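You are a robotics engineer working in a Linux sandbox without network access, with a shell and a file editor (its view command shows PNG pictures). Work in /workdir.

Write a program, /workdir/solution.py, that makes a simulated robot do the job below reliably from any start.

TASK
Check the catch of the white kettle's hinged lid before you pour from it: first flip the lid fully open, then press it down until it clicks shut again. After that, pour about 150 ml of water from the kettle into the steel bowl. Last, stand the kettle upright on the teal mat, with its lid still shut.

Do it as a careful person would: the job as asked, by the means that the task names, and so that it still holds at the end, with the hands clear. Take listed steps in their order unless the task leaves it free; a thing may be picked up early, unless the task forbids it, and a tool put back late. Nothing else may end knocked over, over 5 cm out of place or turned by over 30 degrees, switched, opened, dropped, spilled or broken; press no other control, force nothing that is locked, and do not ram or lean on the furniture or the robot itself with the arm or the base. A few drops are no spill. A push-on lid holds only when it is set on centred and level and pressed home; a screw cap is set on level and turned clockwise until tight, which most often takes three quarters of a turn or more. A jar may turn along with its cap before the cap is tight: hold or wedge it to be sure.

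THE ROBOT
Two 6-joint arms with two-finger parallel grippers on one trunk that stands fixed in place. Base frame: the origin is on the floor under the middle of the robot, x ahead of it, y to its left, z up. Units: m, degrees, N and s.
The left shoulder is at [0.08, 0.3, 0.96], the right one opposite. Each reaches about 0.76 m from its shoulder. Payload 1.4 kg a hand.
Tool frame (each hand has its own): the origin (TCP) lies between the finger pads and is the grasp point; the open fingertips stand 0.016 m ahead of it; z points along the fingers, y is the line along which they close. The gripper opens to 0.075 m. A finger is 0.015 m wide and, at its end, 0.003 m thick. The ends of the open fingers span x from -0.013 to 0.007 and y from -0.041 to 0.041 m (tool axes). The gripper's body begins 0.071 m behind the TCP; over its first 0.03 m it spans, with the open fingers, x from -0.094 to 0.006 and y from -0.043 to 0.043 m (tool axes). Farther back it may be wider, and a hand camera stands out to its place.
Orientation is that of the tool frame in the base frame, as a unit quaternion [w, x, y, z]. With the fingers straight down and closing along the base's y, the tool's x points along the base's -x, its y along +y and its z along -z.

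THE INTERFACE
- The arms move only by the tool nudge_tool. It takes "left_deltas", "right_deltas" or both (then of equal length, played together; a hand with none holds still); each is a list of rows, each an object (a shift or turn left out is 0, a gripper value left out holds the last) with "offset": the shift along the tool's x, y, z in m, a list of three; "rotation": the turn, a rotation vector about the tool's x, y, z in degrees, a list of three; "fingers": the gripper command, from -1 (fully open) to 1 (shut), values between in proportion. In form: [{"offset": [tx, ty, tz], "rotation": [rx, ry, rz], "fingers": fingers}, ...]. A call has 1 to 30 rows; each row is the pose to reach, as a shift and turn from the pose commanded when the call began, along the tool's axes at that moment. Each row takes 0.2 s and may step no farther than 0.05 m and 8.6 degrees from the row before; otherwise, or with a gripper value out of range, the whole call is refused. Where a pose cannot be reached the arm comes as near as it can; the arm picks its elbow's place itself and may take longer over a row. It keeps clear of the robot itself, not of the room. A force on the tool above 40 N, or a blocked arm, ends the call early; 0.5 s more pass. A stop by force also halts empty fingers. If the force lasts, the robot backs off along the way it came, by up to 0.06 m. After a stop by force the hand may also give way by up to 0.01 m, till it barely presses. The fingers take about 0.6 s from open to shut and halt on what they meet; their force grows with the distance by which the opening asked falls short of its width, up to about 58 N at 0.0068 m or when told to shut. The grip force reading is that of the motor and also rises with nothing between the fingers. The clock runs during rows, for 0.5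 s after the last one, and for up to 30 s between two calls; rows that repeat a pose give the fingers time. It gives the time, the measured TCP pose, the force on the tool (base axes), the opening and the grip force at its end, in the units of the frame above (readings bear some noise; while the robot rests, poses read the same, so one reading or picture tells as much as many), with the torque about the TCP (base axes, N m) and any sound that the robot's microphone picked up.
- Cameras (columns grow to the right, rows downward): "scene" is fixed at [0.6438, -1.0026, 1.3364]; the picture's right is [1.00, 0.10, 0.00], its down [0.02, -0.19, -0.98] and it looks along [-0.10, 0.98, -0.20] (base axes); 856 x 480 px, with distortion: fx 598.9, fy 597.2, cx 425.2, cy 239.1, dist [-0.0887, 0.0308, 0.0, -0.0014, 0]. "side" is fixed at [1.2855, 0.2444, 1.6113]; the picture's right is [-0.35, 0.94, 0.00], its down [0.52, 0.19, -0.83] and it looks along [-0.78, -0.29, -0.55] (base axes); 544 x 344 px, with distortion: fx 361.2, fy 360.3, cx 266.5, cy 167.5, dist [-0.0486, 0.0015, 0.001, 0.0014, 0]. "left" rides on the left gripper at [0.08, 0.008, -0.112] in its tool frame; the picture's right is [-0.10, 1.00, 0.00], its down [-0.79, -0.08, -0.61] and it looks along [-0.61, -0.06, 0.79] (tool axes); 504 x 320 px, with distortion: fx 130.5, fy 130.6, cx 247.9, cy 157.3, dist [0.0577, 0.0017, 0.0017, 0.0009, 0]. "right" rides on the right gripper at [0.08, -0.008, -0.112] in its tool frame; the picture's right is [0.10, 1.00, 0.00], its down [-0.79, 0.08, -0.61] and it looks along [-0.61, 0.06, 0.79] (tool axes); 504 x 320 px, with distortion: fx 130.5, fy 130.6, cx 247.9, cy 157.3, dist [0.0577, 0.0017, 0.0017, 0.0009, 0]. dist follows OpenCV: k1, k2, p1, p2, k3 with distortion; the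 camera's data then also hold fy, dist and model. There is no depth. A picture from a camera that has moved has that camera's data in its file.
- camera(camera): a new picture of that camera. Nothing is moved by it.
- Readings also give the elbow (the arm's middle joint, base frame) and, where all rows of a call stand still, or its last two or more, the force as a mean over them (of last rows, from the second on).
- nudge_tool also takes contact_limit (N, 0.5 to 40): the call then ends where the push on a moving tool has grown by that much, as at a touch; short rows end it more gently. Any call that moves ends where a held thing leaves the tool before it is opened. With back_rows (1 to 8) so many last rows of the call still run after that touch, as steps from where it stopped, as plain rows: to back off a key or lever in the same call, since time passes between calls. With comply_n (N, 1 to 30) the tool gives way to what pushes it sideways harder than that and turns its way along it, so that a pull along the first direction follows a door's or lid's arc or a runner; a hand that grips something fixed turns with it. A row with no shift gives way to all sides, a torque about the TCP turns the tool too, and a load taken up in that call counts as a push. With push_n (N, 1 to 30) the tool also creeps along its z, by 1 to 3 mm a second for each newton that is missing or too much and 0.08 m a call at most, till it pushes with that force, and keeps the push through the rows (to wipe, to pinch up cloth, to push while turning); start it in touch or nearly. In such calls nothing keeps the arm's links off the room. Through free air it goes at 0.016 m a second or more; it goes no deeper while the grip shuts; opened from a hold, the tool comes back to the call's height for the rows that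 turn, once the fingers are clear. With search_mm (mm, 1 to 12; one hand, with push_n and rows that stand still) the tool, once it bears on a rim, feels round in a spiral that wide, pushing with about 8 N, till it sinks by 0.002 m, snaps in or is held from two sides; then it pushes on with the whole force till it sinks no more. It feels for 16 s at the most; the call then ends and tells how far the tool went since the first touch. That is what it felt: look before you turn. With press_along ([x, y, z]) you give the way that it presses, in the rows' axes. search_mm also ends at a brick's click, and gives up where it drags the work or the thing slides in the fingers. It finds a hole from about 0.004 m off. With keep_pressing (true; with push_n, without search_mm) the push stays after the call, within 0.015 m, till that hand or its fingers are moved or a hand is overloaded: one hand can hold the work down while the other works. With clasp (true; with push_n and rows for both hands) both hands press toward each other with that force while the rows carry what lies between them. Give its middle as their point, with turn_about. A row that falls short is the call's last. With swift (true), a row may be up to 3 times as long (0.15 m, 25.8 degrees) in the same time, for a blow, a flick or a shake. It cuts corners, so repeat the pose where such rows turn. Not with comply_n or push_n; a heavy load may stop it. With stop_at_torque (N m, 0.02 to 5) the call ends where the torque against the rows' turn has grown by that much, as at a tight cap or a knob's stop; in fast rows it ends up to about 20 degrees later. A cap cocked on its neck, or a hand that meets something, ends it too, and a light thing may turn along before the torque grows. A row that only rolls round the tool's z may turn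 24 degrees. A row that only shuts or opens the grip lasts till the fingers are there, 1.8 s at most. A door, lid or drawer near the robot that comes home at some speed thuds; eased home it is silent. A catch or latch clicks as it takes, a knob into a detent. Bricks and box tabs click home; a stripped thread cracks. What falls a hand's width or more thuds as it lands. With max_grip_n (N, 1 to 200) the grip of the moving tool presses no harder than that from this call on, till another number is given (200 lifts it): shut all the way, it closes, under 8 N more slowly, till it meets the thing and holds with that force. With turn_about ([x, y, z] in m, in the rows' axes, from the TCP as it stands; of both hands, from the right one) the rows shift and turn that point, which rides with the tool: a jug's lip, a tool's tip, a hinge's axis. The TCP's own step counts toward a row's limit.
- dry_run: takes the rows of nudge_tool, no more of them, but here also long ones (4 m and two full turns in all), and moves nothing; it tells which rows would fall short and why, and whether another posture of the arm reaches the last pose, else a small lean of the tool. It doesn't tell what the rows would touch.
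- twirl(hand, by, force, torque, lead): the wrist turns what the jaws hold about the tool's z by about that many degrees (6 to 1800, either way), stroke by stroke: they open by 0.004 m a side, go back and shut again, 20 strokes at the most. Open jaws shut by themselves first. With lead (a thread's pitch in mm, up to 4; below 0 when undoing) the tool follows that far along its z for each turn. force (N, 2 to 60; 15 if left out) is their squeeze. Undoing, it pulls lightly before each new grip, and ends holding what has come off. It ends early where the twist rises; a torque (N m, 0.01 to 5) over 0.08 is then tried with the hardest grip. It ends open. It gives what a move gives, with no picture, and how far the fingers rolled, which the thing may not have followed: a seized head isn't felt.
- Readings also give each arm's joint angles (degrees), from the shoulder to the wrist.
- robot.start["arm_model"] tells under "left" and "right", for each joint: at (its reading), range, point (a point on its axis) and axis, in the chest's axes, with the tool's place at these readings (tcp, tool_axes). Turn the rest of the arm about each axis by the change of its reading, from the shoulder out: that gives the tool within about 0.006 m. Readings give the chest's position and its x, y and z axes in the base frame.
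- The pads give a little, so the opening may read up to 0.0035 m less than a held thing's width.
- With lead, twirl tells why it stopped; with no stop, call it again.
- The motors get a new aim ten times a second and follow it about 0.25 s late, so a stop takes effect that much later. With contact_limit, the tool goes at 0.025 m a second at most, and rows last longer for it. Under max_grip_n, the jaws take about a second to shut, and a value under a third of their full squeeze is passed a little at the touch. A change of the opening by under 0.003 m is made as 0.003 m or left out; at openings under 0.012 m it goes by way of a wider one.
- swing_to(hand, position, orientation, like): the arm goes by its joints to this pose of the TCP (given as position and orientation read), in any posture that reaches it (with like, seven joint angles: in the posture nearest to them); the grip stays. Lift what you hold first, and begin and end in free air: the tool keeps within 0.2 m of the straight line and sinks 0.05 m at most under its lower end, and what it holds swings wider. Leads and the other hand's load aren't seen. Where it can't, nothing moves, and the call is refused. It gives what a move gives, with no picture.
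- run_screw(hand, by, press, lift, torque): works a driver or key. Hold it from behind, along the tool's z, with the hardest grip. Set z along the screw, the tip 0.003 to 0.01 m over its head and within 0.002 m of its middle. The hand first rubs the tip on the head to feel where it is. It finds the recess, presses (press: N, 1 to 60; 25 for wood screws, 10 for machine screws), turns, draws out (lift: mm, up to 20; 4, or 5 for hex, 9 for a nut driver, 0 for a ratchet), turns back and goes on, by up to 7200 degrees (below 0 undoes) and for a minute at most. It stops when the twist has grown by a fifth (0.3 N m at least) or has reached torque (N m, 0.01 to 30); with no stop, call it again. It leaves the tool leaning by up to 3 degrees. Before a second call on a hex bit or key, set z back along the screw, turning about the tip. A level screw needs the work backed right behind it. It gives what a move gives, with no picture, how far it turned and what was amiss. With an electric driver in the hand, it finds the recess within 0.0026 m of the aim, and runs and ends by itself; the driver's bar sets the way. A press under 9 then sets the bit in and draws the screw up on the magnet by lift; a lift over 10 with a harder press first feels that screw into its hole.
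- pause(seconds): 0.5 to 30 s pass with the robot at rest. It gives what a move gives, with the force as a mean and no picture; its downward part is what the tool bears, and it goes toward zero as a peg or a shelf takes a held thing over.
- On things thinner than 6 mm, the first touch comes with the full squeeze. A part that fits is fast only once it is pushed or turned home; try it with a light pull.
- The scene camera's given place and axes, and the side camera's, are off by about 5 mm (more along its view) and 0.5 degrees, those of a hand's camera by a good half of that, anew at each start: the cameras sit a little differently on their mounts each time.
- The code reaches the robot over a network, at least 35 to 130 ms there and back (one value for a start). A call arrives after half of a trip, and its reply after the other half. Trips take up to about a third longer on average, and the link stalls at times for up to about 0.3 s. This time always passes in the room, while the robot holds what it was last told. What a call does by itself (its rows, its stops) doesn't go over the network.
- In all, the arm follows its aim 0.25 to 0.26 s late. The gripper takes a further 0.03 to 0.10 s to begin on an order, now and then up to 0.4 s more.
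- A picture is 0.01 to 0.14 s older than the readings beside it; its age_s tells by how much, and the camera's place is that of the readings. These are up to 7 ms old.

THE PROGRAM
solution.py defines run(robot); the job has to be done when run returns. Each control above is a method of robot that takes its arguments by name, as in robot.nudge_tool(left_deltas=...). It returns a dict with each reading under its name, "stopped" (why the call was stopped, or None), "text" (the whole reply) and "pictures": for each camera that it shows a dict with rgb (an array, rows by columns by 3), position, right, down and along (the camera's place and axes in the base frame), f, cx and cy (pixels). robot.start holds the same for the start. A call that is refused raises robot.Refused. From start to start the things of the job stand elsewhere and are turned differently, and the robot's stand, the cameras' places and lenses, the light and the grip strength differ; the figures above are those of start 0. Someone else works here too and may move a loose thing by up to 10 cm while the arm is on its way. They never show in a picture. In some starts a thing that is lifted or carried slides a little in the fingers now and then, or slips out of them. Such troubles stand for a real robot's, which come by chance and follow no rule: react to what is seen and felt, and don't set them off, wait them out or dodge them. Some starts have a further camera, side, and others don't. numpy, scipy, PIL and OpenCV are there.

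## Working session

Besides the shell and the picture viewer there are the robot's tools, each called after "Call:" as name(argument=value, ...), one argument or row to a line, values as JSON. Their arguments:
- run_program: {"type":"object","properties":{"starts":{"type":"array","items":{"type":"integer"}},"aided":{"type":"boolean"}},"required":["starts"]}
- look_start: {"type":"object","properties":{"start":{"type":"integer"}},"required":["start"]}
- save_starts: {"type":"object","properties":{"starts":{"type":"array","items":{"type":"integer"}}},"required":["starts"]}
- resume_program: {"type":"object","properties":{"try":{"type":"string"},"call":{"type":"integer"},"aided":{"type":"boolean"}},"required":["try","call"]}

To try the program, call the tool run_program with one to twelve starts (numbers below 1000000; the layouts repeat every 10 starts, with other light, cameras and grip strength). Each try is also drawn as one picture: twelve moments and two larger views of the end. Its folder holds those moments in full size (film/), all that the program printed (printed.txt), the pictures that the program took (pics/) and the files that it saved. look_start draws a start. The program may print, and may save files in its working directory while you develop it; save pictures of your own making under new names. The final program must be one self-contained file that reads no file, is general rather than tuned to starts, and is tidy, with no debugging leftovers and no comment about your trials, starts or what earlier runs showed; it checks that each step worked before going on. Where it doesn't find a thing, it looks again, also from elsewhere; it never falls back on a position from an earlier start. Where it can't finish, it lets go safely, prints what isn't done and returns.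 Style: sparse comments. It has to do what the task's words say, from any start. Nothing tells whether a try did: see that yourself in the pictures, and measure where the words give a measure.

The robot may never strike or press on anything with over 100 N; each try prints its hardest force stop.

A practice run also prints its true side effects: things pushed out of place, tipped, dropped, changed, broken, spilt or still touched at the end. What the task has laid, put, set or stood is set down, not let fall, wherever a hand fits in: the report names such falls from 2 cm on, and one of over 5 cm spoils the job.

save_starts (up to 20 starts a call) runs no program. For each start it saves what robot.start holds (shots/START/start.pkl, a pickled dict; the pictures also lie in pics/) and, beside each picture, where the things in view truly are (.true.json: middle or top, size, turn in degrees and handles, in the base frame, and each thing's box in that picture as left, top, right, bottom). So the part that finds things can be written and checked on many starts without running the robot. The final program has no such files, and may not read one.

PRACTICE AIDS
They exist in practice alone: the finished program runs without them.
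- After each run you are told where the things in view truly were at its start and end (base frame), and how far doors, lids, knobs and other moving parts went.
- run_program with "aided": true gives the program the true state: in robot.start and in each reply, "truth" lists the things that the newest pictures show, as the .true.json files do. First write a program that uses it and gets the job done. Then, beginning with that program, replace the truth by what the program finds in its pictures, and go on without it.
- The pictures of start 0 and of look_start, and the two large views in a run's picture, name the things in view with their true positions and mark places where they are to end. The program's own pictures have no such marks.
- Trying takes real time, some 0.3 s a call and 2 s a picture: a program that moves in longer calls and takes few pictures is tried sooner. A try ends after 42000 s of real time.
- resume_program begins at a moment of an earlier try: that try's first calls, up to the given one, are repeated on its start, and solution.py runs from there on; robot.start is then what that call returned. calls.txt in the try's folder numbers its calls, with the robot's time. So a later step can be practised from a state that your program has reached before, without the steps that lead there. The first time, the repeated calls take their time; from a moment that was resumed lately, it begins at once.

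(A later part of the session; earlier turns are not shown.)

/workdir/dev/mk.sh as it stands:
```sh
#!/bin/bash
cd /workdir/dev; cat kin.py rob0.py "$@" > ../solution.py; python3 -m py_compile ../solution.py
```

```bash
cd /workdir; wc -l src/*.py; cat src/mk.sh; cat src/a_geom.py
```

```text
  157 src/a_geom.py
  268 src/b_see.py
  156 src/c_arm.py
  569 src/d_job.py
    7 src/x_dry.py
   31 src/x_exp.py
   83 src/x_log.py
 1271 total
#!/bin/bash
cd /workdir/src; cat a_geom.py b_see.py c_arm.py d_job.py "$@" > ../solution.py; python3 -m py_compile ../solution.py
"""Checks the kettle's lid catch, pours 150 ml into the bowl and stands the kettle on the mat.

Poses are 4 x 4 matrices. The kettle's frame has its origin under the middle of the lid and x toward the handle.
"""
import contextlib
import copy

import cv2
import numpy as np
from scipy.spatial.transform import Rotation

X, Y, Z = np.eye(3)
inv, norm = np.linalg.inv, np.linalg.norm

TABLE = 0.9
KNOB = np.array([-0.0124, 0, 0.2206])
HINGE = np.array([0.059, 0, 0.199])
SPOUT = np.array([-0.082, 0, 0.195])
BOWL_RADIUS, BOWL_HEIGHT = 0.13, 0.125
MAT_HALF, MAT_HEIGHT = 0.0925, 0.006
STIFFNESS = np.array([80, 80, 80, 10, 10, 10])  # N m per radian, shoulder to wrist
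JOINT_SPREAD = np.array([1.5, 2.5, 2.5, 3, 3, 5])  # degrees by which their readings may be off
HALF_OPEN = -0.3
LOW, HIGH = 0.045, 0.165  # heights at which the kettle is carried
AMOUNT, WATER = 150, 0.00981  # ml, N per ml
ENTRY_TILT, SAFE_TILT, FULL_TILT = 55, 64, 110


class Trouble(Exception):
    pass


class Refusal(Trouble):
    pass


# ---- geometry

def unit(v):
    return np.asarray(v, float) / norm(v, axis=-1, keepdims=True)


def wrap(deg):
    return (deg + 180) % 360 - 180


def radial(deg):
    a = np.radians(deg)
    return np.stack([np.cos(a), np.sin(a), np.zeros_like(a)], -1)


def heading(v):
    return np.degrees(np.arctan2(v[..., 1], v[..., 0]))


def turn(axis, deg):
    vectors = np.multiply.outer(np.radians(deg), unit(axis))
    return Rotation.from_rotvec(vectors.reshape(-1, 3)).as_matrix().reshape(vectors.shape + (3,))


def pose(R=np.eye(3), p=(0, 0, 0)):
    T = np.zeros(np.broadcast_shapes(np.shape(R)[:-2], np.shape(p)[:-1]) + (4, 4))
    T[..., :3, :3], T[..., :3, 3], T[..., 3, 3] = R, p, 1
    return T


def shift(T, d):
    return pose(T[..., :3, :3], T[..., :3, 3] + d)


def about(point, axis, deg):
    R = turn(axis, deg)
    return pose(R, point - R @ point)


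def apply(T, p):
    return np.asarray(p, float) @ np.swapaxes(T[..., :3, :3], -1, -2) + (T[..., None, :3, 3] if np.ndim(p) > 1 else T[..., :3, 3])


def twist(A, B):
    return Rotation.from_matrix(np.swapaxes(A[..., :3, :3], -1, -2) @ B[..., :3, :3]).as_rotvec()


def apart(A, B):
    return norm(A[..., :3, 3] - B[..., :3, 3], axis=-1), np.degrees(norm(twist(A, B), axis=-1))


def blend(A, B, t):
    t = np.asarray(t, float)[..., None]
    return pose(A[..., :3, :3] @ Rotation.from_rotvec(twist(A, B) * t).as_matrix(), A[..., :3, 3] * (1 - t) + B[..., :3, 3] * t)


def standing(place, yaw):
    return pose(turn(Z, yaw), place)


def yaw_of(T):
    return heading(T[..., :3, 0])


class Chain:
    """Kinematics of one arm: yaw, three pitches, wrist yaw, roll."""

    def __init__(self, start, side):
        model, used = start["arm_model"][side], [0, 1, 3, 4, 5, 6]
        chest = pose(np.array(start["chest axes"]).T, start["chest position"])
        self.at = np.array(model["at"])[used]
        self.low, self.high = np.array(model["range"])[used].T
        self.points = apply(chest, np.array(model["point"])[used])
        self.axes = unit(np.array(model["axis"])[used] @ chest[:3, :3].T)
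        self.tool = chest @ pose(Rotation.from_matrix(np.array(model["tool_axes"]).T).as_matrix(), model["tcp"])
        P, A, self.square = self.lines(np.array([0, 0, 90, 90, 90, 0.]))
        wrist = np.array([P[5][0], P[5][1], P[4][2]])
        self.wrist = apply(inv(self.square), wrist)
        self.signs = np.sign([A[0][2], A[4][0], A[5][2]])
        self.base, self.shoulder = P[0], P[1] - P[0]
        self.upper, self.fore, self.neck = norm(P[2] - P[1]), norm(P[3] - P[2]), norm(wrist - P[3])
        self.crook = np.degrees(np.arctan2(P[3][2] - P[2][2], P[3][0] - P[2][0]))

    def lines(self, q):
        """A point and the direction of each joint's axis, and the tool's pose."""
        T, points, axes = np.eye(4), [], []
        for i, (point, axis) in enumerate(zip(self.points, self.axes)):
            T = T @ about(point, axis, q[..., i] - self.at[i])
            points.append(apply(T, point))
            axes.append(T[..., :3, :3] @ axis)
        return points, axes, T @ self.tool

    def forward(self, q):
        return self.lines(np.asarray(q, float))[2]

    def inverse(self, T):
        w = apply(T, self.wrist) - self.base
        R = turn(Z, -heading(w)) @ T[..., :3, :3]
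        pitch = np.degrees(np.arctan2(R[..., 0, 2], R[..., 2, 2])) % 360
        side = np.degrees(np.arcsin(np.clip(R[..., 1, 2], -1, 1)))
        roll = yaw_of(turn(X, -side) @ turn(Y, 180 - pitch) @ R @ self.square[:3, :3].T)
        r = norm(w[..., :2], axis=-1) - self.shoulder[0] - self.neck * np.sin(np.radians(pitch))
        h = w[..., 2] - self.shoulder[2] - self.neck * np.cos(np.radians(pitch))
        bend = np.arccos(np.clip((r * r + h * h - self.upper ** 2 - self.fore ** 2) / (2 * self.upper * self.fore), -1, 1))
        lean = np.degrees(np.arctan2(r, h) - np.arctan2(self.fore * np.sin(bend), self.upper + self.fore * np.cos(bend)))
        elbow = np.degrees(bend) + self.crook
        return np.stack([heading(w) * self.signs[0], lean, elbow, wrap(pitch - lean - elbow),
                         90 + side * self.signs[1], roll * self.signs[2]], -1)

    def sag(self, q, force, point):
        """How far each joint gives, in degrees, under a force (base axes) at a point (tool axes)."""
        points, axes, T = self.lines(q)
        torques = [np.sum(a * np.cross(apply(T, point) - p, force), -1) for p, a in zip(points, axes)]
        return np.degrees(np.stack(torques, -1) / STIFFNESS)

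    def margin(self, T, force=None, point=None):
        """Degrees left to the nearest joint limit or to a stretched elbow, also for the command that bears a force."""
        q = self.inverse(T)
        postures = np.array([q] if force is None else [q, q - self.sag(q, force, point)])
        limits = np.minimum(postures - self.low, self.high - postures).min(-1)
        return np.minimum(limits, (postures[..., 2] - self.crook - 20) / 2).min(0)
```

```bash
cd /workdir; cat src/c_arm.py
```

```text
# ---- moving

class Link:
    """The robot with its newest readings and the sounds heard so far."""

    def __init__(self, robot):
        self.robot, self.reply, self.clicks = robot, robot.start, 0

    def call(self, name, **arguments):
        try:
            self.reply = getattr(self.robot, name)(**arguments)
        except self.robot.Refused as refusal:
            raise Refusal(f"a move was refused ({refusal})") from refusal
        self.clicks += "click" in self.reply["text"].lower()
        return self.reply

    @property
    def time(self):
        return self.reply["time_s"]

    def view(self, camera):
        return View(self.robot.camera(camera=camera)["pictures"][camera])


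class Arm:
    """One arm. The goal is where the tool should read; the command leads it by the give of the soft joints."""

    def __init__(self, link, side):
        self.link, self.side = link, side
        self.chain = Chain(link.robot.start, side)
        self.command = self.goal = self.now
        self.bias, self.force, self.point = np.zeros(6), np.zeros(3), np.zeros(3)
        self.error = np.zeros(6)  # the true joint angles less their readings

    def read(self, name):
        return self.link.reply[f"{self.side}_{name}"]

    @property
    def now(self):
        return pose(Rotation.from_quat(np.roll(self.read("orientation"), -1)).as_matrix(), self.read("position"))

    @property
    def opening(self):
        return self.read("finger_gap")

    @property
    def truly(self):
        return self.chain.forward(self.chain.inverse(self.now) + self.error)

    def as_read(self, T):
        return self.chain.forward(self.chain.inverse(T) - self.error)

    def calibrate(self, held, place):
        """Estimates the joints' errors from a thing in the hand that is known to stand upright at this place."""
        K = self.chain.forward(self.chain.inverse(self.now) + np.eye(7, 6, -1)) @ inv(held)
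        misfit = np.column_stack([(K[:, :3, 3] - place) / [0.008, 0.008, 0.003], K[:, :2, 2] / 0.02])
        J = misfit[1:] - misfit[0]
        self.error = -np.linalg.solve(J @ J.T + np.diag(JOINT_SPREAD ** -2), J @ misfit[0])

    def raised(self, K, height):
        """This pose higher up, and drawn in so that it stays within reach."""
        return shift(K, height * Z + 0.45 * (height - LOW) * radial(heading(self.chain.base - K[..., :3, 3])))

    def load(self, point):
        """The weight at a point of the tool that explains the wrist's sag, friction and all."""
        q = self.chain.inverse(self.now)
        return (q - self.chain.inverse(self.command))[3] / self.chain.sag(q, -Z, point)[3]

    def aim(self, T, force, point, extra=0):
        q = self.chain.inverse(T)
        q = q - self.chain.sag(q, force, point) + self.bias + extra
        return self.chain.forward(np.clip(q, self.chain.low + 0.3, self.chain.high - 0.3))

    def check(self, reply):
        if reply["stopped"] or "out of reach" in reply["text"]:
            self.command = self.goal = self.now
            self.bias, self.force = np.zeros(6), np.zeros(3)
            raise Trouble(f"the {self.side} arm was stopped ({reply['stopped'] or 'out of reach'})")

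    def rows(self, poses, fingers=None, **options):
        for first in range(0, len(poses), 30):
            part = np.array(poses[first:first + 30])
            rows = [{"offset": offset.tolist(), "rotation": np.degrees(rotation).tolist(), **({} if fingers is None else {"fingers": fingers})}
                    for offset, rotation in zip(apply(inv(self.command), part[:, :3, 3]), twist(self.command, part))]
            reply = self.link.call("nudge_tool", **{self.side + "_deltas": rows}, **options)
            self.command = part[-1]
            self.check(reply)

    def hop(self, T):
        reply = self.link.call("swing_to", hand=self.side, position=T[:3, 3].tolist(), like=np.insert(self.chain.inverse(T), 2, 0).tolist(),
                               orientation=np.roll(Rotation.from_matrix(T[:3, :3]).as_quat(), 1).tolist())
        self.command = T
        self.check(reply)

    def way(self, targets, by_joints=False):
        stops, t = [self.goal, *targets], np.linspace(0, 1, 21)[1:]
        if by_joints:
            q = self.chain.inverse(np.array(stops))
            return self.chain.forward(np.concatenate([a + np.outer(t, b - a) for a, b in zip(q, q[1:])]))
        return np.concatenate([blend(A, B, t) for A, B in zip(stops, stops[1:])])

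    def go(self, *targets, force=None, point=None, by_joints=False, step=0.03, fingers=None):
        """Moves through the targets while the force borne changes evenly to the one given."""
        force = self.force if force is None else force
        self.point = self.point if point is None else point
        way = self.way(targets, by_joints)
        forces = self.force + np.outer(np.linspace(0, 1, len(way) + 1)[1:], force - self.force)
        aims = np.concatenate([[self.command], self.aim(way, forces, self.point)])
        distance, angle = apart(aims[:-1], aims[1:])
        length = np.r_[0, np.cumsum(np.maximum(distance, angle / 200) / step + 1e-9)]
        at = np.interp(np.linspace(0, length[-1], int(np.ceil(length[-1])) + 1)[1:], length, np.arange(len(length)))
        k = np.minimum(at.astype(int), len(length) - 2)
        poses = blend(aims[k], aims[k + 1], at - k)
        self.goal, self.force = way[-1], force
        # Rows that end with a large lead count as blocked, so a loaded arm goes in short swings.
        if np.abs(self.chain.inverse(self.goal) - self.chain.inverse(poses[-1])).max() < 6 and step < 0.04:
            self.rows(poses, fingers)
        else:
            for T in poses:
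                self.hop(T)

    def settle(self, target, tolerance=0.002, **options):
        self.go(target, **options)
        for _ in range(4):
            distance, angle = apart(self.goal, self.now)
            if distance < tolerance and angle < 700 * tolerance:
                break
            error = self.chain.inverse(self.goal) - self.chain.inverse(self.now)
            self.bias = np.clip(self.bias + 0.8 * error, -4, 4)
            self.go(self.goal)

    def grip(self, fingers, **options):
        self.rows([self.command] * 2, fingers, **options)

    def relax(self):
        """Stays where the hand is and stops pushing."""
        self.bias = np.zeros(6)
        self.go(self.now, force=np.zeros(3), step=0.039)

    def view(self):
        view = self.link.view(self.side)
        view.hide_gripper(self.now, self.opening)
        return view


HAND = np.array([(-0.005, 0, -0.005, 0.03), (-0.025, 0, -0.05, 0.045), (-0.044, 0, -0.09, 0.06), (-0.044, 0, -0.166, 0.05),
                 (0.03, 0, -0.115, 0.025), (0.075, 0, -0.115, 0.03)])
BODY = np.concatenate([np.column_stack([SHELL, np.zeros(len(SHELL))]), [(*SPOUT, 0), (0.055, -0.095, 0.02, 0.015), (0.125, 0, 0.04, 0.012)]])


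def clearance(T, balls, place, radius, height):
    """The distance from balls (middle, radius) that ride on T to an upright cylinder."""
    P = apply(T, balls[:, :3]) - place
    return np.min(np.hypot(np.maximum(norm(P[..., :2], axis=-1) - radius, 0), np.maximum(P[..., 2] - height, 0)) - balls[:, 3], -1)
```

```bash
cd /workdir; sed -n 1,420p src/d_job.py
```

```text
# ---- the job

def grasp(lean, azimuth, place):
    """The tool coming from this azimuth, leaning down, with its camera below."""
    return pose(turn(Z, azimuth) @ turn(Y, -90 - lean) @ turn(Z, 180), place)


def knob_grasp(lean, azimuth=0, lid=0):
    return grasp(lean, azimuth, apply(about(HINGE, Y, lid), KNOB)) @ pose(p=(0.002, 0, -0.008))


def handle_grasp(side):
    """From the side, with one finger through the handle, and the way back out."""
    out = Y if side == "right" else -Y
    T = pose(turn(Y, -3.9), (0.1263, 0, 0.085)) @ grasp(15, heading(out), -0.028 * out) @ pose(p=(-0.002, 0, -0.016))
    return T, out


def mass_centre(tilt):
    return np.array([np.interp(tilt, [0, 90], [0.012, 0.004]), 0, np.interp(tilt, [0, 70, 95], [0.06, 0.075, 0.09])])


def pouring(bowl, azimuth, tilt):
    """The kettle tilted toward the azimuth, its spout well inside the bowl's rim and its body clear of it."""
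    inside, t = 0.08, np.radians(np.maximum(tilt, 1))
    height = np.maximum(np.minimum(inside / np.tan(t) + 0.04, 0.195 * np.cos(t) + 0.045), 0.05)
    spout = bowl - (BOWL_RADIUS - inside) * radial(azimuth) + np.multiply.outer(BOWL_HEIGHT + height, Z)
    return pose(turn(Z, azimuth + 180) @ turn(Y, -tilt), spout) @ pose(p=-SPOUT)


def around(place, reach, yaws):
    """Places to stand the kettle near this one, clear of the table's front edge."""
    steps = np.arange(-reach, reach + 0.001, 0.02)
    return np.concatenate([standing(place + (x, y, 0), yaws) for x in steps for y in steps
                           if np.hypot(x, y) <= reach + 0.001 and place[0] + x > min(0.42, place[0] + reach - 0.01)])


class Flow:
    """Estimates the water poured from noisy weighings. Each guess holds the tilt at which the water begins to run,
    the millilitres that a further degree frees, and the share of the freed water that runs out in a second."""

    def __init__(self):
        guesses = np.meshgrid(np.arange(SAFE_TILT - 3, 115, 0.25), np.linspace(11, 26, 6), np.geomspace(0.1, 1.2, 6))
        self.onset, self.slope, self.pace = (g.ravel() for g in guesses)
        self.out = np.zeros(len(self.onset))
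        self.totals, self.terms = [0 * self.out], [(0, 0, 30)]
        self.poured = self.freed = self.load = 0

    def add(self, load, tilt, side, seconds):
        freed = np.maximum(self.slope * (tilt - self.onset), self.out)
        self.out = self.out + (freed - self.out) * (1 - np.exp(-self.pace * seconds))
        # The true total stays the same; its reading also holds the friction and a small drift with the tilt.
        self.totals.append(load / WATER + self.out)
        self.terms.append((1, side, tilt - SAFE_TILT))
        A, totals = np.array(self.terms), np.array(self.totals)
        cost = np.sum((totals - A @ (np.linalg.pinv(A) @ totals)) ** 2, 0) / (2 * 20 ** 2)
        belief = np.exp(cost.min() - cost)
        self.poured, self.freed, total = np.average([self.out, freed, totals[1:].mean(0)], 1, belief)
        self.load = (total - self.poured) * WATER



class Job:
    def __init__(self, robot):
        self.link = Link(robot)
        self.left, self.right = Arm(self.link, "left"), Arm(self.link, "right")
        self.fixed = [name for name in ("scene", "side") if name in robot.start["pictures"]]
        self.level = {}
        self.kettle = self.bowl = self.mat = None
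        self.holder = self.held = None  # the arm on the handle, and its tool in the kettle's frame
        self.weight, self.lifted, self.poured = 11, False, 0
        self.exits = {}  # for a hand at the kettle: its way out
        self.way_back = []  # for the kettle over the bowl

    # -- finding

    def fixed_views(self):
        views = []
        for name in self.fixed:
            view = self.link.view(name)
            if name not in self.level:  # the bowl's apparent size tells how far the camera's pitch is off
                T, score = find_round(view, bowl_outline)
                self.level[name] = np.clip(T[2, 3] - TABLE, -0.025, 0.025) if score > 0.45 else 0
            view.T[2, 3] -= self.level[name]
            views.append(view)
        return views

    def find(self, name, finder, views=None, least=0.36):
        """Gives the place on the table and the views and poses that agree on it. Free hands move aside and look too."""
        free = [arm for arm in (self.left, self.right) if arm not in self.exits]
        for yaw in (None, -50, 5, 35):
            if yaw is not None:
                for arm in free:
                    self.rest(arm, yaw if arm is free[0] else -50)
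                views = self.fixed_views() + [arm.view() for arm in free]
            found = [(view, *finder(view)) for view in views or self.fixed_views()]
            _, best, top = max(found, key=lambda f: f[2])
            if top > least:
                found = [f for f in found if f[2] > least and apart(f[1], best)[0] < 0.04]
                place = np.average([T[:3, 3] for _, T, _ in found], 0, [score ** 2 for _, _, score in found])
                return np.r_[place[:2], TABLE], found
        raise Trouble(f"the {name} is not to be seen")

    def find_kettle(self, views=None, yaw=None):
        last = None if self.kettle is None else self.kettle[:3, 3]
        place, found = self.find("kettle", lambda view: find_round(view, round_outline, last), views)
        if yaw is None:
            yaws = np.arange(0, 360, 5)
            yaw = yaws[np.argmax(sum(yaw_scores(view, T, yaws) for view, T, _ in found))]
        self.kettle = standing(place, yaw)

    def find_bowl(self, views=None):
        self.bowl = self.find("bowl", lambda view: find_round(view, bowl_outline, self.bowl), views)[0]

    def find_mat(self, K, views=None):
        self.mat = self.find("mat", lambda view: find_mat(view, K), views, 0.25)[0] + MAT_HEIGHT * Z

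    def survey(self):
        views = self.fixed_views()
        self.find_bowl(views)
        self.find_kettle(views)

    def sight(self, arm, K):
        """The kettle's pose as this hand's camera sees it, that is with the hand's own errors."""
        T, score = find_near(arm.view(), K)
        if score < 0.48:
            raise Trouble(f"the {arm.side} hand has lost sight of the kettle")
        return T

    # -- going to and from the kettle

    def room(self, T, balls=HAND):
        return clearance(T, balls, self.bowl, BOWL_RADIUS, BOWL_HEIGHT)

    def travel(self, arm, target):
        """A free move, over the top where the direct way passes near the kettle or the bowl."""
        options = []
        for rise in (0, 0.06, 0.12):
            q = arm.chain.inverse(np.array([arm.goal, target]))
            middle = q.mean(0) - rise * np.array([0, 200, 0, 0, 0, 0])
            way = arm.way([arm.chain.forward(middle), target], True)[4:-4]
            free = min(self.room(way).min(), clearance(way, HAND, self.kettle[:3, 3], 0.1, 0.225).min()) if self.kettle is not None else 1
            options.append((min(free, 0.04) - 0.01 * rise, middle))
        arm.go(arm.chain.forward(max(options, key=lambda o: o[0])[1]), target, by_joints=True, step=0.038)

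    def rest(self, arm, yaw=-25):
        arm.bias = np.zeros(6)
        self.travel(arm, arm.chain.forward([yaw, -30, 85, 65, 90, 0]))

    def close_in(self, arm, K, hold, offsets):
        """Goes to a grasp in stages, with a look after each."""
        for offset in offsets:
            self.exits[arm] = [K @ shift(hold, d) for d in offsets[-2::-1]]
            arm.settle(K @ shift(hold, offset), 0.002 + 0.02 * norm(offset), fingers=HALF_OPEN)
            K, before = self.sight(arm, K), K
            if apart(K @ hold, before @ hold)[0] > 0.03:
                raise Trouble("the kettle has moved")
        if apart(arm.now, K @ hold)[0] > 0.003:
            arm.settle(K @ hold)
        return K

    def withdraw(self, arm):
        if arm in self.exits:
            arm.relax()
            arm.grip(HALF_OPEN, max_grip_n=200)
            if arm is self.holder:
                self.holder = None
            arm.go(*self.exits.pop(arm), step=0.025)

    def start_over(self):
        if self.lifted and self.holder.opening > 0.014:
            self.put_aside([self.holder], np.arange(140, 226, 5))
        self.lifted, self.way_back = False, []
        for arm in (self.left, self.right):
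            self.withdraw(arm)
            self.rest(arm)
        self.survey()

    def persist(self, action, times):
        for left in reversed(range(times)):
            try:
                return action()
            except Trouble as trouble:
                if not left:
                    raise
                print(f"Trying again: {trouble}.")
                self.start_over()

    def hover(self):
        """Brings the left camera to where it sees the whole kettle."""
        arm, place = self.left, self.kettle[:3, 3]
        azimuth = heading(arm.chain.base - place)
        spots = np.array([standing(place, azimuth) @ shift(knob_grasp(30), (back, 0, 0.06)) for back in np.arange(0.06, 0.25, 0.02)])
        self.travel(arm, spots[np.argmax(np.minimum(arm.chain.margin(spots), 8))])
        K = self.sight(arm, self.kettle)
        self.find_kettle(yaw=yaw_of(K))
        return K

    def take_knob(self, K, lean, azimuth):
        arm, hold = self.left, knob_grasp(lean, azimuth)
        arm.go(K @ shift(hold, 0.04 * Z), by_joints=True, fingers=HALF_OPEN)
        K = self.close_in(arm, self.sight(arm, K), hold, [0.035 * Z, 0.012 * Z, 0 * Z])
        arm.grip(1, max_grip_n=200)
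        if not 0.016 < arm.opening < 0.028:
            raise Trouble("the knob is not between the fingers")
        return self.sight(arm, K)

    def take_handle(self, arm):
        if self.handle_margin(arm, self.kettle) < -1:
            raise Trouble("the handle is out of reach")
        hold, out = handle_grasp(arm.side)
        start = 0.09 * out + (0.02, 0, 0.1)
        self.travel(arm, self.kettle @ shift(hold, start))
        K = self.close_in(arm, self.sight(arm, self.kettle), hold, [0.08 * out + 0.015 * Z, 0.045 * out + 0.004 * Z, 0 * Z])
        self.exits[arm].append(K @ shift(hold, start))
        arm.grip(1, max_grip_n=200)
        self.holder, self.held = arm, inv(K) @ arm.now
        self.look_at_grip()
        arm.calibrate(self.held, self.kettle[:3, 3])

    def look_at_grip(self):
        arm = self.holder
        if not 0.014 < arm.opening < 0.03:
            raise Trouble("the handle is not between the fingers")
        K, view = arm.now @ inv(self.held), arm.view()
        spread, pivot = [0.004, 0.004, 0.015, 5, 5, 8], self.held[:3, 3]
        T, score = fit(view, kettle_outline, K, spread, (8, 6, 4, 3, 3, 3), pivot=pivot)
        if score < 0.5:
            T, score = best_of([fit(view, kettle_outline, K @ shift(about(pivot, X, a), d * Z), spread, (16, 12, 8, 6, 4, 3, 3), pivot)
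                                for a in (-8, 0, 8) for d in (-0.03, -0.015, 0, 0.015)])
        if score < 0.35:
            raise Trouble("the kettle has slipped in the fingers")
        self.held = inv(T) @ arm.now

    # -- turning the kettle's handle toward the robot

    def handle_margin(self, arm, K):
        """Degrees to spare for taking and lifting a kettle that stands so; a hand near the bowl counts against it."""
        hold, out = handle_grasp(arm.side)
        before, centre = K @ shift(hold, 0.08 * out + 0.015 * Z), apply(inv(hold), mass_centre(0))
        return np.min([arm.chain.margin(before), arm.chain.margin(K @ shift(hold, LOW * Z), -self.weight * Z, centre),
                       200 * (np.min([self.room(before), self.room(K @ hold), self.room(K, BODY)], 0) - 0.02)], 0)

    def working_margin(self, K):
        hold = handle_grasp("right")[0]
        knob = [self.left.chain.margin(K @ knob_grasp(45), -25 * Z, np.zeros(3)), self.left.chain.margin(K @ shift(knob_grasp(45), 0.035 * Z))]
        raised = self.right.chain.margin(self.right.raised(K, HIGH) @ hold, -self.weight * Z, apply(inv(hold), mass_centre(0)))
        return np.min([self.handle_margin(self.right, K), 2 * np.min(knob, 0), raised + 3], 0)

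    def plan_stroke(self, K):
        """Lean and azimuth of the grasp, and the turn and shift of the next stroke."""
        chain, place, yaw = self.left.chain, K[:3, 3], yaw_of(K)
        spots = around(place, 0.12, np.arange(140, 191, 5))
        target = spots[np.argmax(np.minimum(self.working_margin(spots), 15) - 50 * norm(spots[:, :3, 3] - place, axis=1))]
        avoid = heading(self.bowl - place) if norm(self.bowl - place) < 0.29 else 30
        wanted, way = (yaw_of(target) - avoid) % 360 - (yaw - avoid) % 360, target[:3, 3] - place
        if abs(wanted) < min(norm(way) / 0.0012, 40):  # the kettle slides easily only while it turns
            wanted = 60 if wanted >= 0 else -60
        way = way * min(1, 0.0006 * min(abs(wanted), 80) / (norm(way) + 1e-6))
        facing, azimuths, options = heading(chain.base - place), np.arange(-60, 61, 5), []
        for lean in range(45, 19, -5):
            first, last = [np.minimum(*[chain.margin(standing(p + up, facing + azimuths) @ knob_grasp(lean)) for up in (0, 0.04 * Z)]) > 4
                           for p in (place, place + way)]
            first &= (lean > 42) | (np.abs(wrap(facing + azimuths - yaw)) > 32)  # keeps the camera off the handle
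            for a in azimuths[first] if last.any() else []:
                sweep = np.clip(wanted, azimuths[last][0] - a, azimuths[last][-1] - a)
                options.append((abs(wanted - sweep) + 1.2 * (45 - lean) + 0.1 * abs(a + sweep / 2), lean, facing + a - yaw, sweep))
        if not options:
            raise Trouble("the knob is out of reach")
        return (*min(options)[1:], way)

    def face_handle(self):
        arm = self.left
        for _ in range(8):
            K = self.hover()
            if self.working_margin(self.kettle) > 6:
                return K
            lean, azimuth, sweep, way = self.plan_stroke(self.kettle)
            K = self.take_knob(K, lean, azimuth)
            hold = inv(K) @ arm.goal
            stroke = [shift(K @ standing((0, 0, 0), sweep * t), way * t) @ hold for t in np.linspace(0, 1, 9)[1:]]
            self.exits[arm] = [shift(stroke[-1], 0.04 * Z)]
            arm.go(*stroke, step=0.018)
            self.withdraw(arm)
            self.kettle = standing(self.kettle[:3, 3] + way, yaw_of(self.kettle) + 0.9 * sweep)
        raise Trouble("the handle won't come round")

    # -- the lid

    def pull_catch(self):
        """Pulls the knob up harder and harder while the other hand holds the kettle down."""
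        left, right = self.left, self.right
        at_knob, free = apply(inv(self.held), KNOB), False
        for pull in range(4, 38, 2):
            height = left.now[2, 3] - apply(right.now, at_knob)[2]
            right.go(right.goal, force=(pull - 4) * Z, point=at_knob)
            left.go(left.goal, force=-pull * Z, point=np.zeros(3))
            free = left.now[2, 3] - apply(right.now, at_knob)[2] - height > 0.012
            if free or left.opening < 0.006:
                break
        left.relax()
        right.go(right.goal, force=0 * Z, step=0.045)
        if not free or left.opening < 0.006:
            raise Trouble("the catch hasn't let go")

    def swing_lid(self, mount, knob, to):
        """Leads the knob round the hinge. The kettle rides on the right hand, the knob on the left. Gives the angle reached."""
        def angle():
            spoke = apply(inv(self.right.now @ mount) @ self.left.now, knob) - HINGE
            return np.degrees(np.arctan2(spoke[2], -spoke[0]) - np.arctan2(*((KNOB - HINGE)[[2, 0]] * [1, -1])))

        K, offset = self.right.now @ mount, KNOB - apply(knob_grasp(45), knob)
        way = [K @ shift(knob_grasp(np.interp(a, [0, 82], [45, 25]), 0, a), offset) for a in np.linspace(angle(), to, 8)[1:]]
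        self.exits[self.left] = [shift(way[-1], 0.04 * Z)]
        self.left.go(*way, step=0.012)
        return angle()

    def press_lid(self, clicks):
        arm = self.left
        arm.grip(1, max_grip_n=200)
        for push in range(4, 41, 4):
            if self.link.clicks > clicks:
                break
            try:
                arm.go(arm.goal, force=push * Z, point=np.zeros(3))
            except Refusal:  # the aim of so hard a push lies within the other hand
                self.withdraw(self.right)
                self.rest(self.right)
        arm.go(arm.goal, force=0 * Z)
        return self.link.clicks > clicks

    def check_lid(self):
        left, right = self.left, self.right
        K = self.face_handle()
        left.go(K @ shift(knob_grasp(35), (0.03, 0, 0.05)), by_joints=True)
        self.take_handle(right)
        K = self.take_knob(self.sight(left, K), 45, 0)
        mount, knob = inv(right.now) @ K, apply(inv(left.now) @ K, KNOB)
        self.pull_catch()
        left.grip(1, max_grip_n=12)  # lets the knob turn between the pads
        opened = any(self.swing_lid(mount, knob, to) > 78 for to in (95, 108)) and left.opening > 0.006
        clicks = self.link.clicks
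        self.swing_lid(mount, knob, -2)
        shut = self.press_lid(clicks)
        if not (opened and shut):
            raise Trouble("the lid hasn't clicked shut" if opened else "the lid hasn't opened fully")
        self.withdraw(left)
        self.rest(left)

    # -- carrying

    @property
    def carried(self):
        return self.holder.truly @ inv(self.held)

    def carry(self, *poses, tilt=0, share=1, step=0.045):
        """Takes the kettle through these poses, bearing this share of its weight in the end."""
        self.holder.go(*[self.holder.as_read(K @ self.held) for K in poses], force=-share * self.weight * Z,
                       point=apply(inv(self.held), mass_centre(tilt)), step=step)

    def check_grip(self):
        self.look_at_grip()
        distance, angle = apart(self.held, handle_grasp(self.holder.side)[0])
        if distance > 0.016 or angle > 13:
            raise Trouble("the kettle has slid in the fingers")

    def lift(self):
        self.look_at_grip()
        home, self.holder.bias = self.carried, np.zeros(6)
        self.kettle, self.lifted = standing(self.kettle[:3, 3], yaw_of(home)), True
        self.carry(home, share=0.75, step=0.04)
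        self.carry(shift(home, 0.06 * Z), step=0.025)
        self.check_grip()

    def come_back(self):
        if self.way_back:
            self.carry(self.way_back[0], tilt=ENTRY_TILT)
            self.carry(self.way_back[1])
            self.way_back = []

    def bring_over(self, K):
        """Carries the kettle well above the table and comes down to just over this place."""
        arm = self.holder
        with contextlib.suppress(Trouble):
            self.look_at_grip()
        here = standing(np.r_[self.carried[:2, 3], TABLE], yaw_of(self.carried))
        way = [arm.raised(T, 0.1) for T in (here, K)] if apart(here, K)[0] > 0.04 else []
        self.carry(*way[int(self.carried[2, 3] > TABLE + 0.09):], shift(K, LOW * Z))

    def set_down(self, K):
        arm = self.holder
        self.carry(shift(K, 0.02 * Z), step=0.015)
        self.carry(K, share=0.7, step=0.015)
        self.carry(K, share=0, step=0.025)
        self.kettle, self.lifted = standing(np.r_[K[:2, 3], TABLE], yaw_of(K)), False
        out = handle_grasp(arm.side)[1]
        self.exits[arm] = [shift(arm.now, K[:3, :3] @ d) for d in (0.045 * out + 0.004 * Z, 0.08 * out + 0.015 * Z, 0.09 * out + (0.02, 0, 0.1))]

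    def put_aside(self, arms, yaws):
        """Stands the kettle near its last place, where these arms can take it."""
        self.come_back()
        place = self.kettle[:3, 3]
        spots = around(place, 0.08, yaws)
        margins = np.min([self.handle_margin(arm, spots) for arm in arms], 0)
        distance, angle = apart(spots, self.kettle)
        spot = spots[np.argmax(np.minimum(margins, 12) - 60 * distance - 0.02 * angle)]
        self.bring_over(spot)
        self.set_down(spot)

    # -- pouring

    def entry(self, azimuth):
        return shift(pouring(self.bowl, azimuth, ENTRY_TILT), 0.04 * Z)

    def plan_pour(self):
        """The direction of pouring that leaves the joints the most room, on the way and at full tilt."""
        def margin(azimuth):
            way = blend(self.right.raised(self.kettle, HIGH), self.entry(azimuth), np.linspace(0.2, 1, 5))
```

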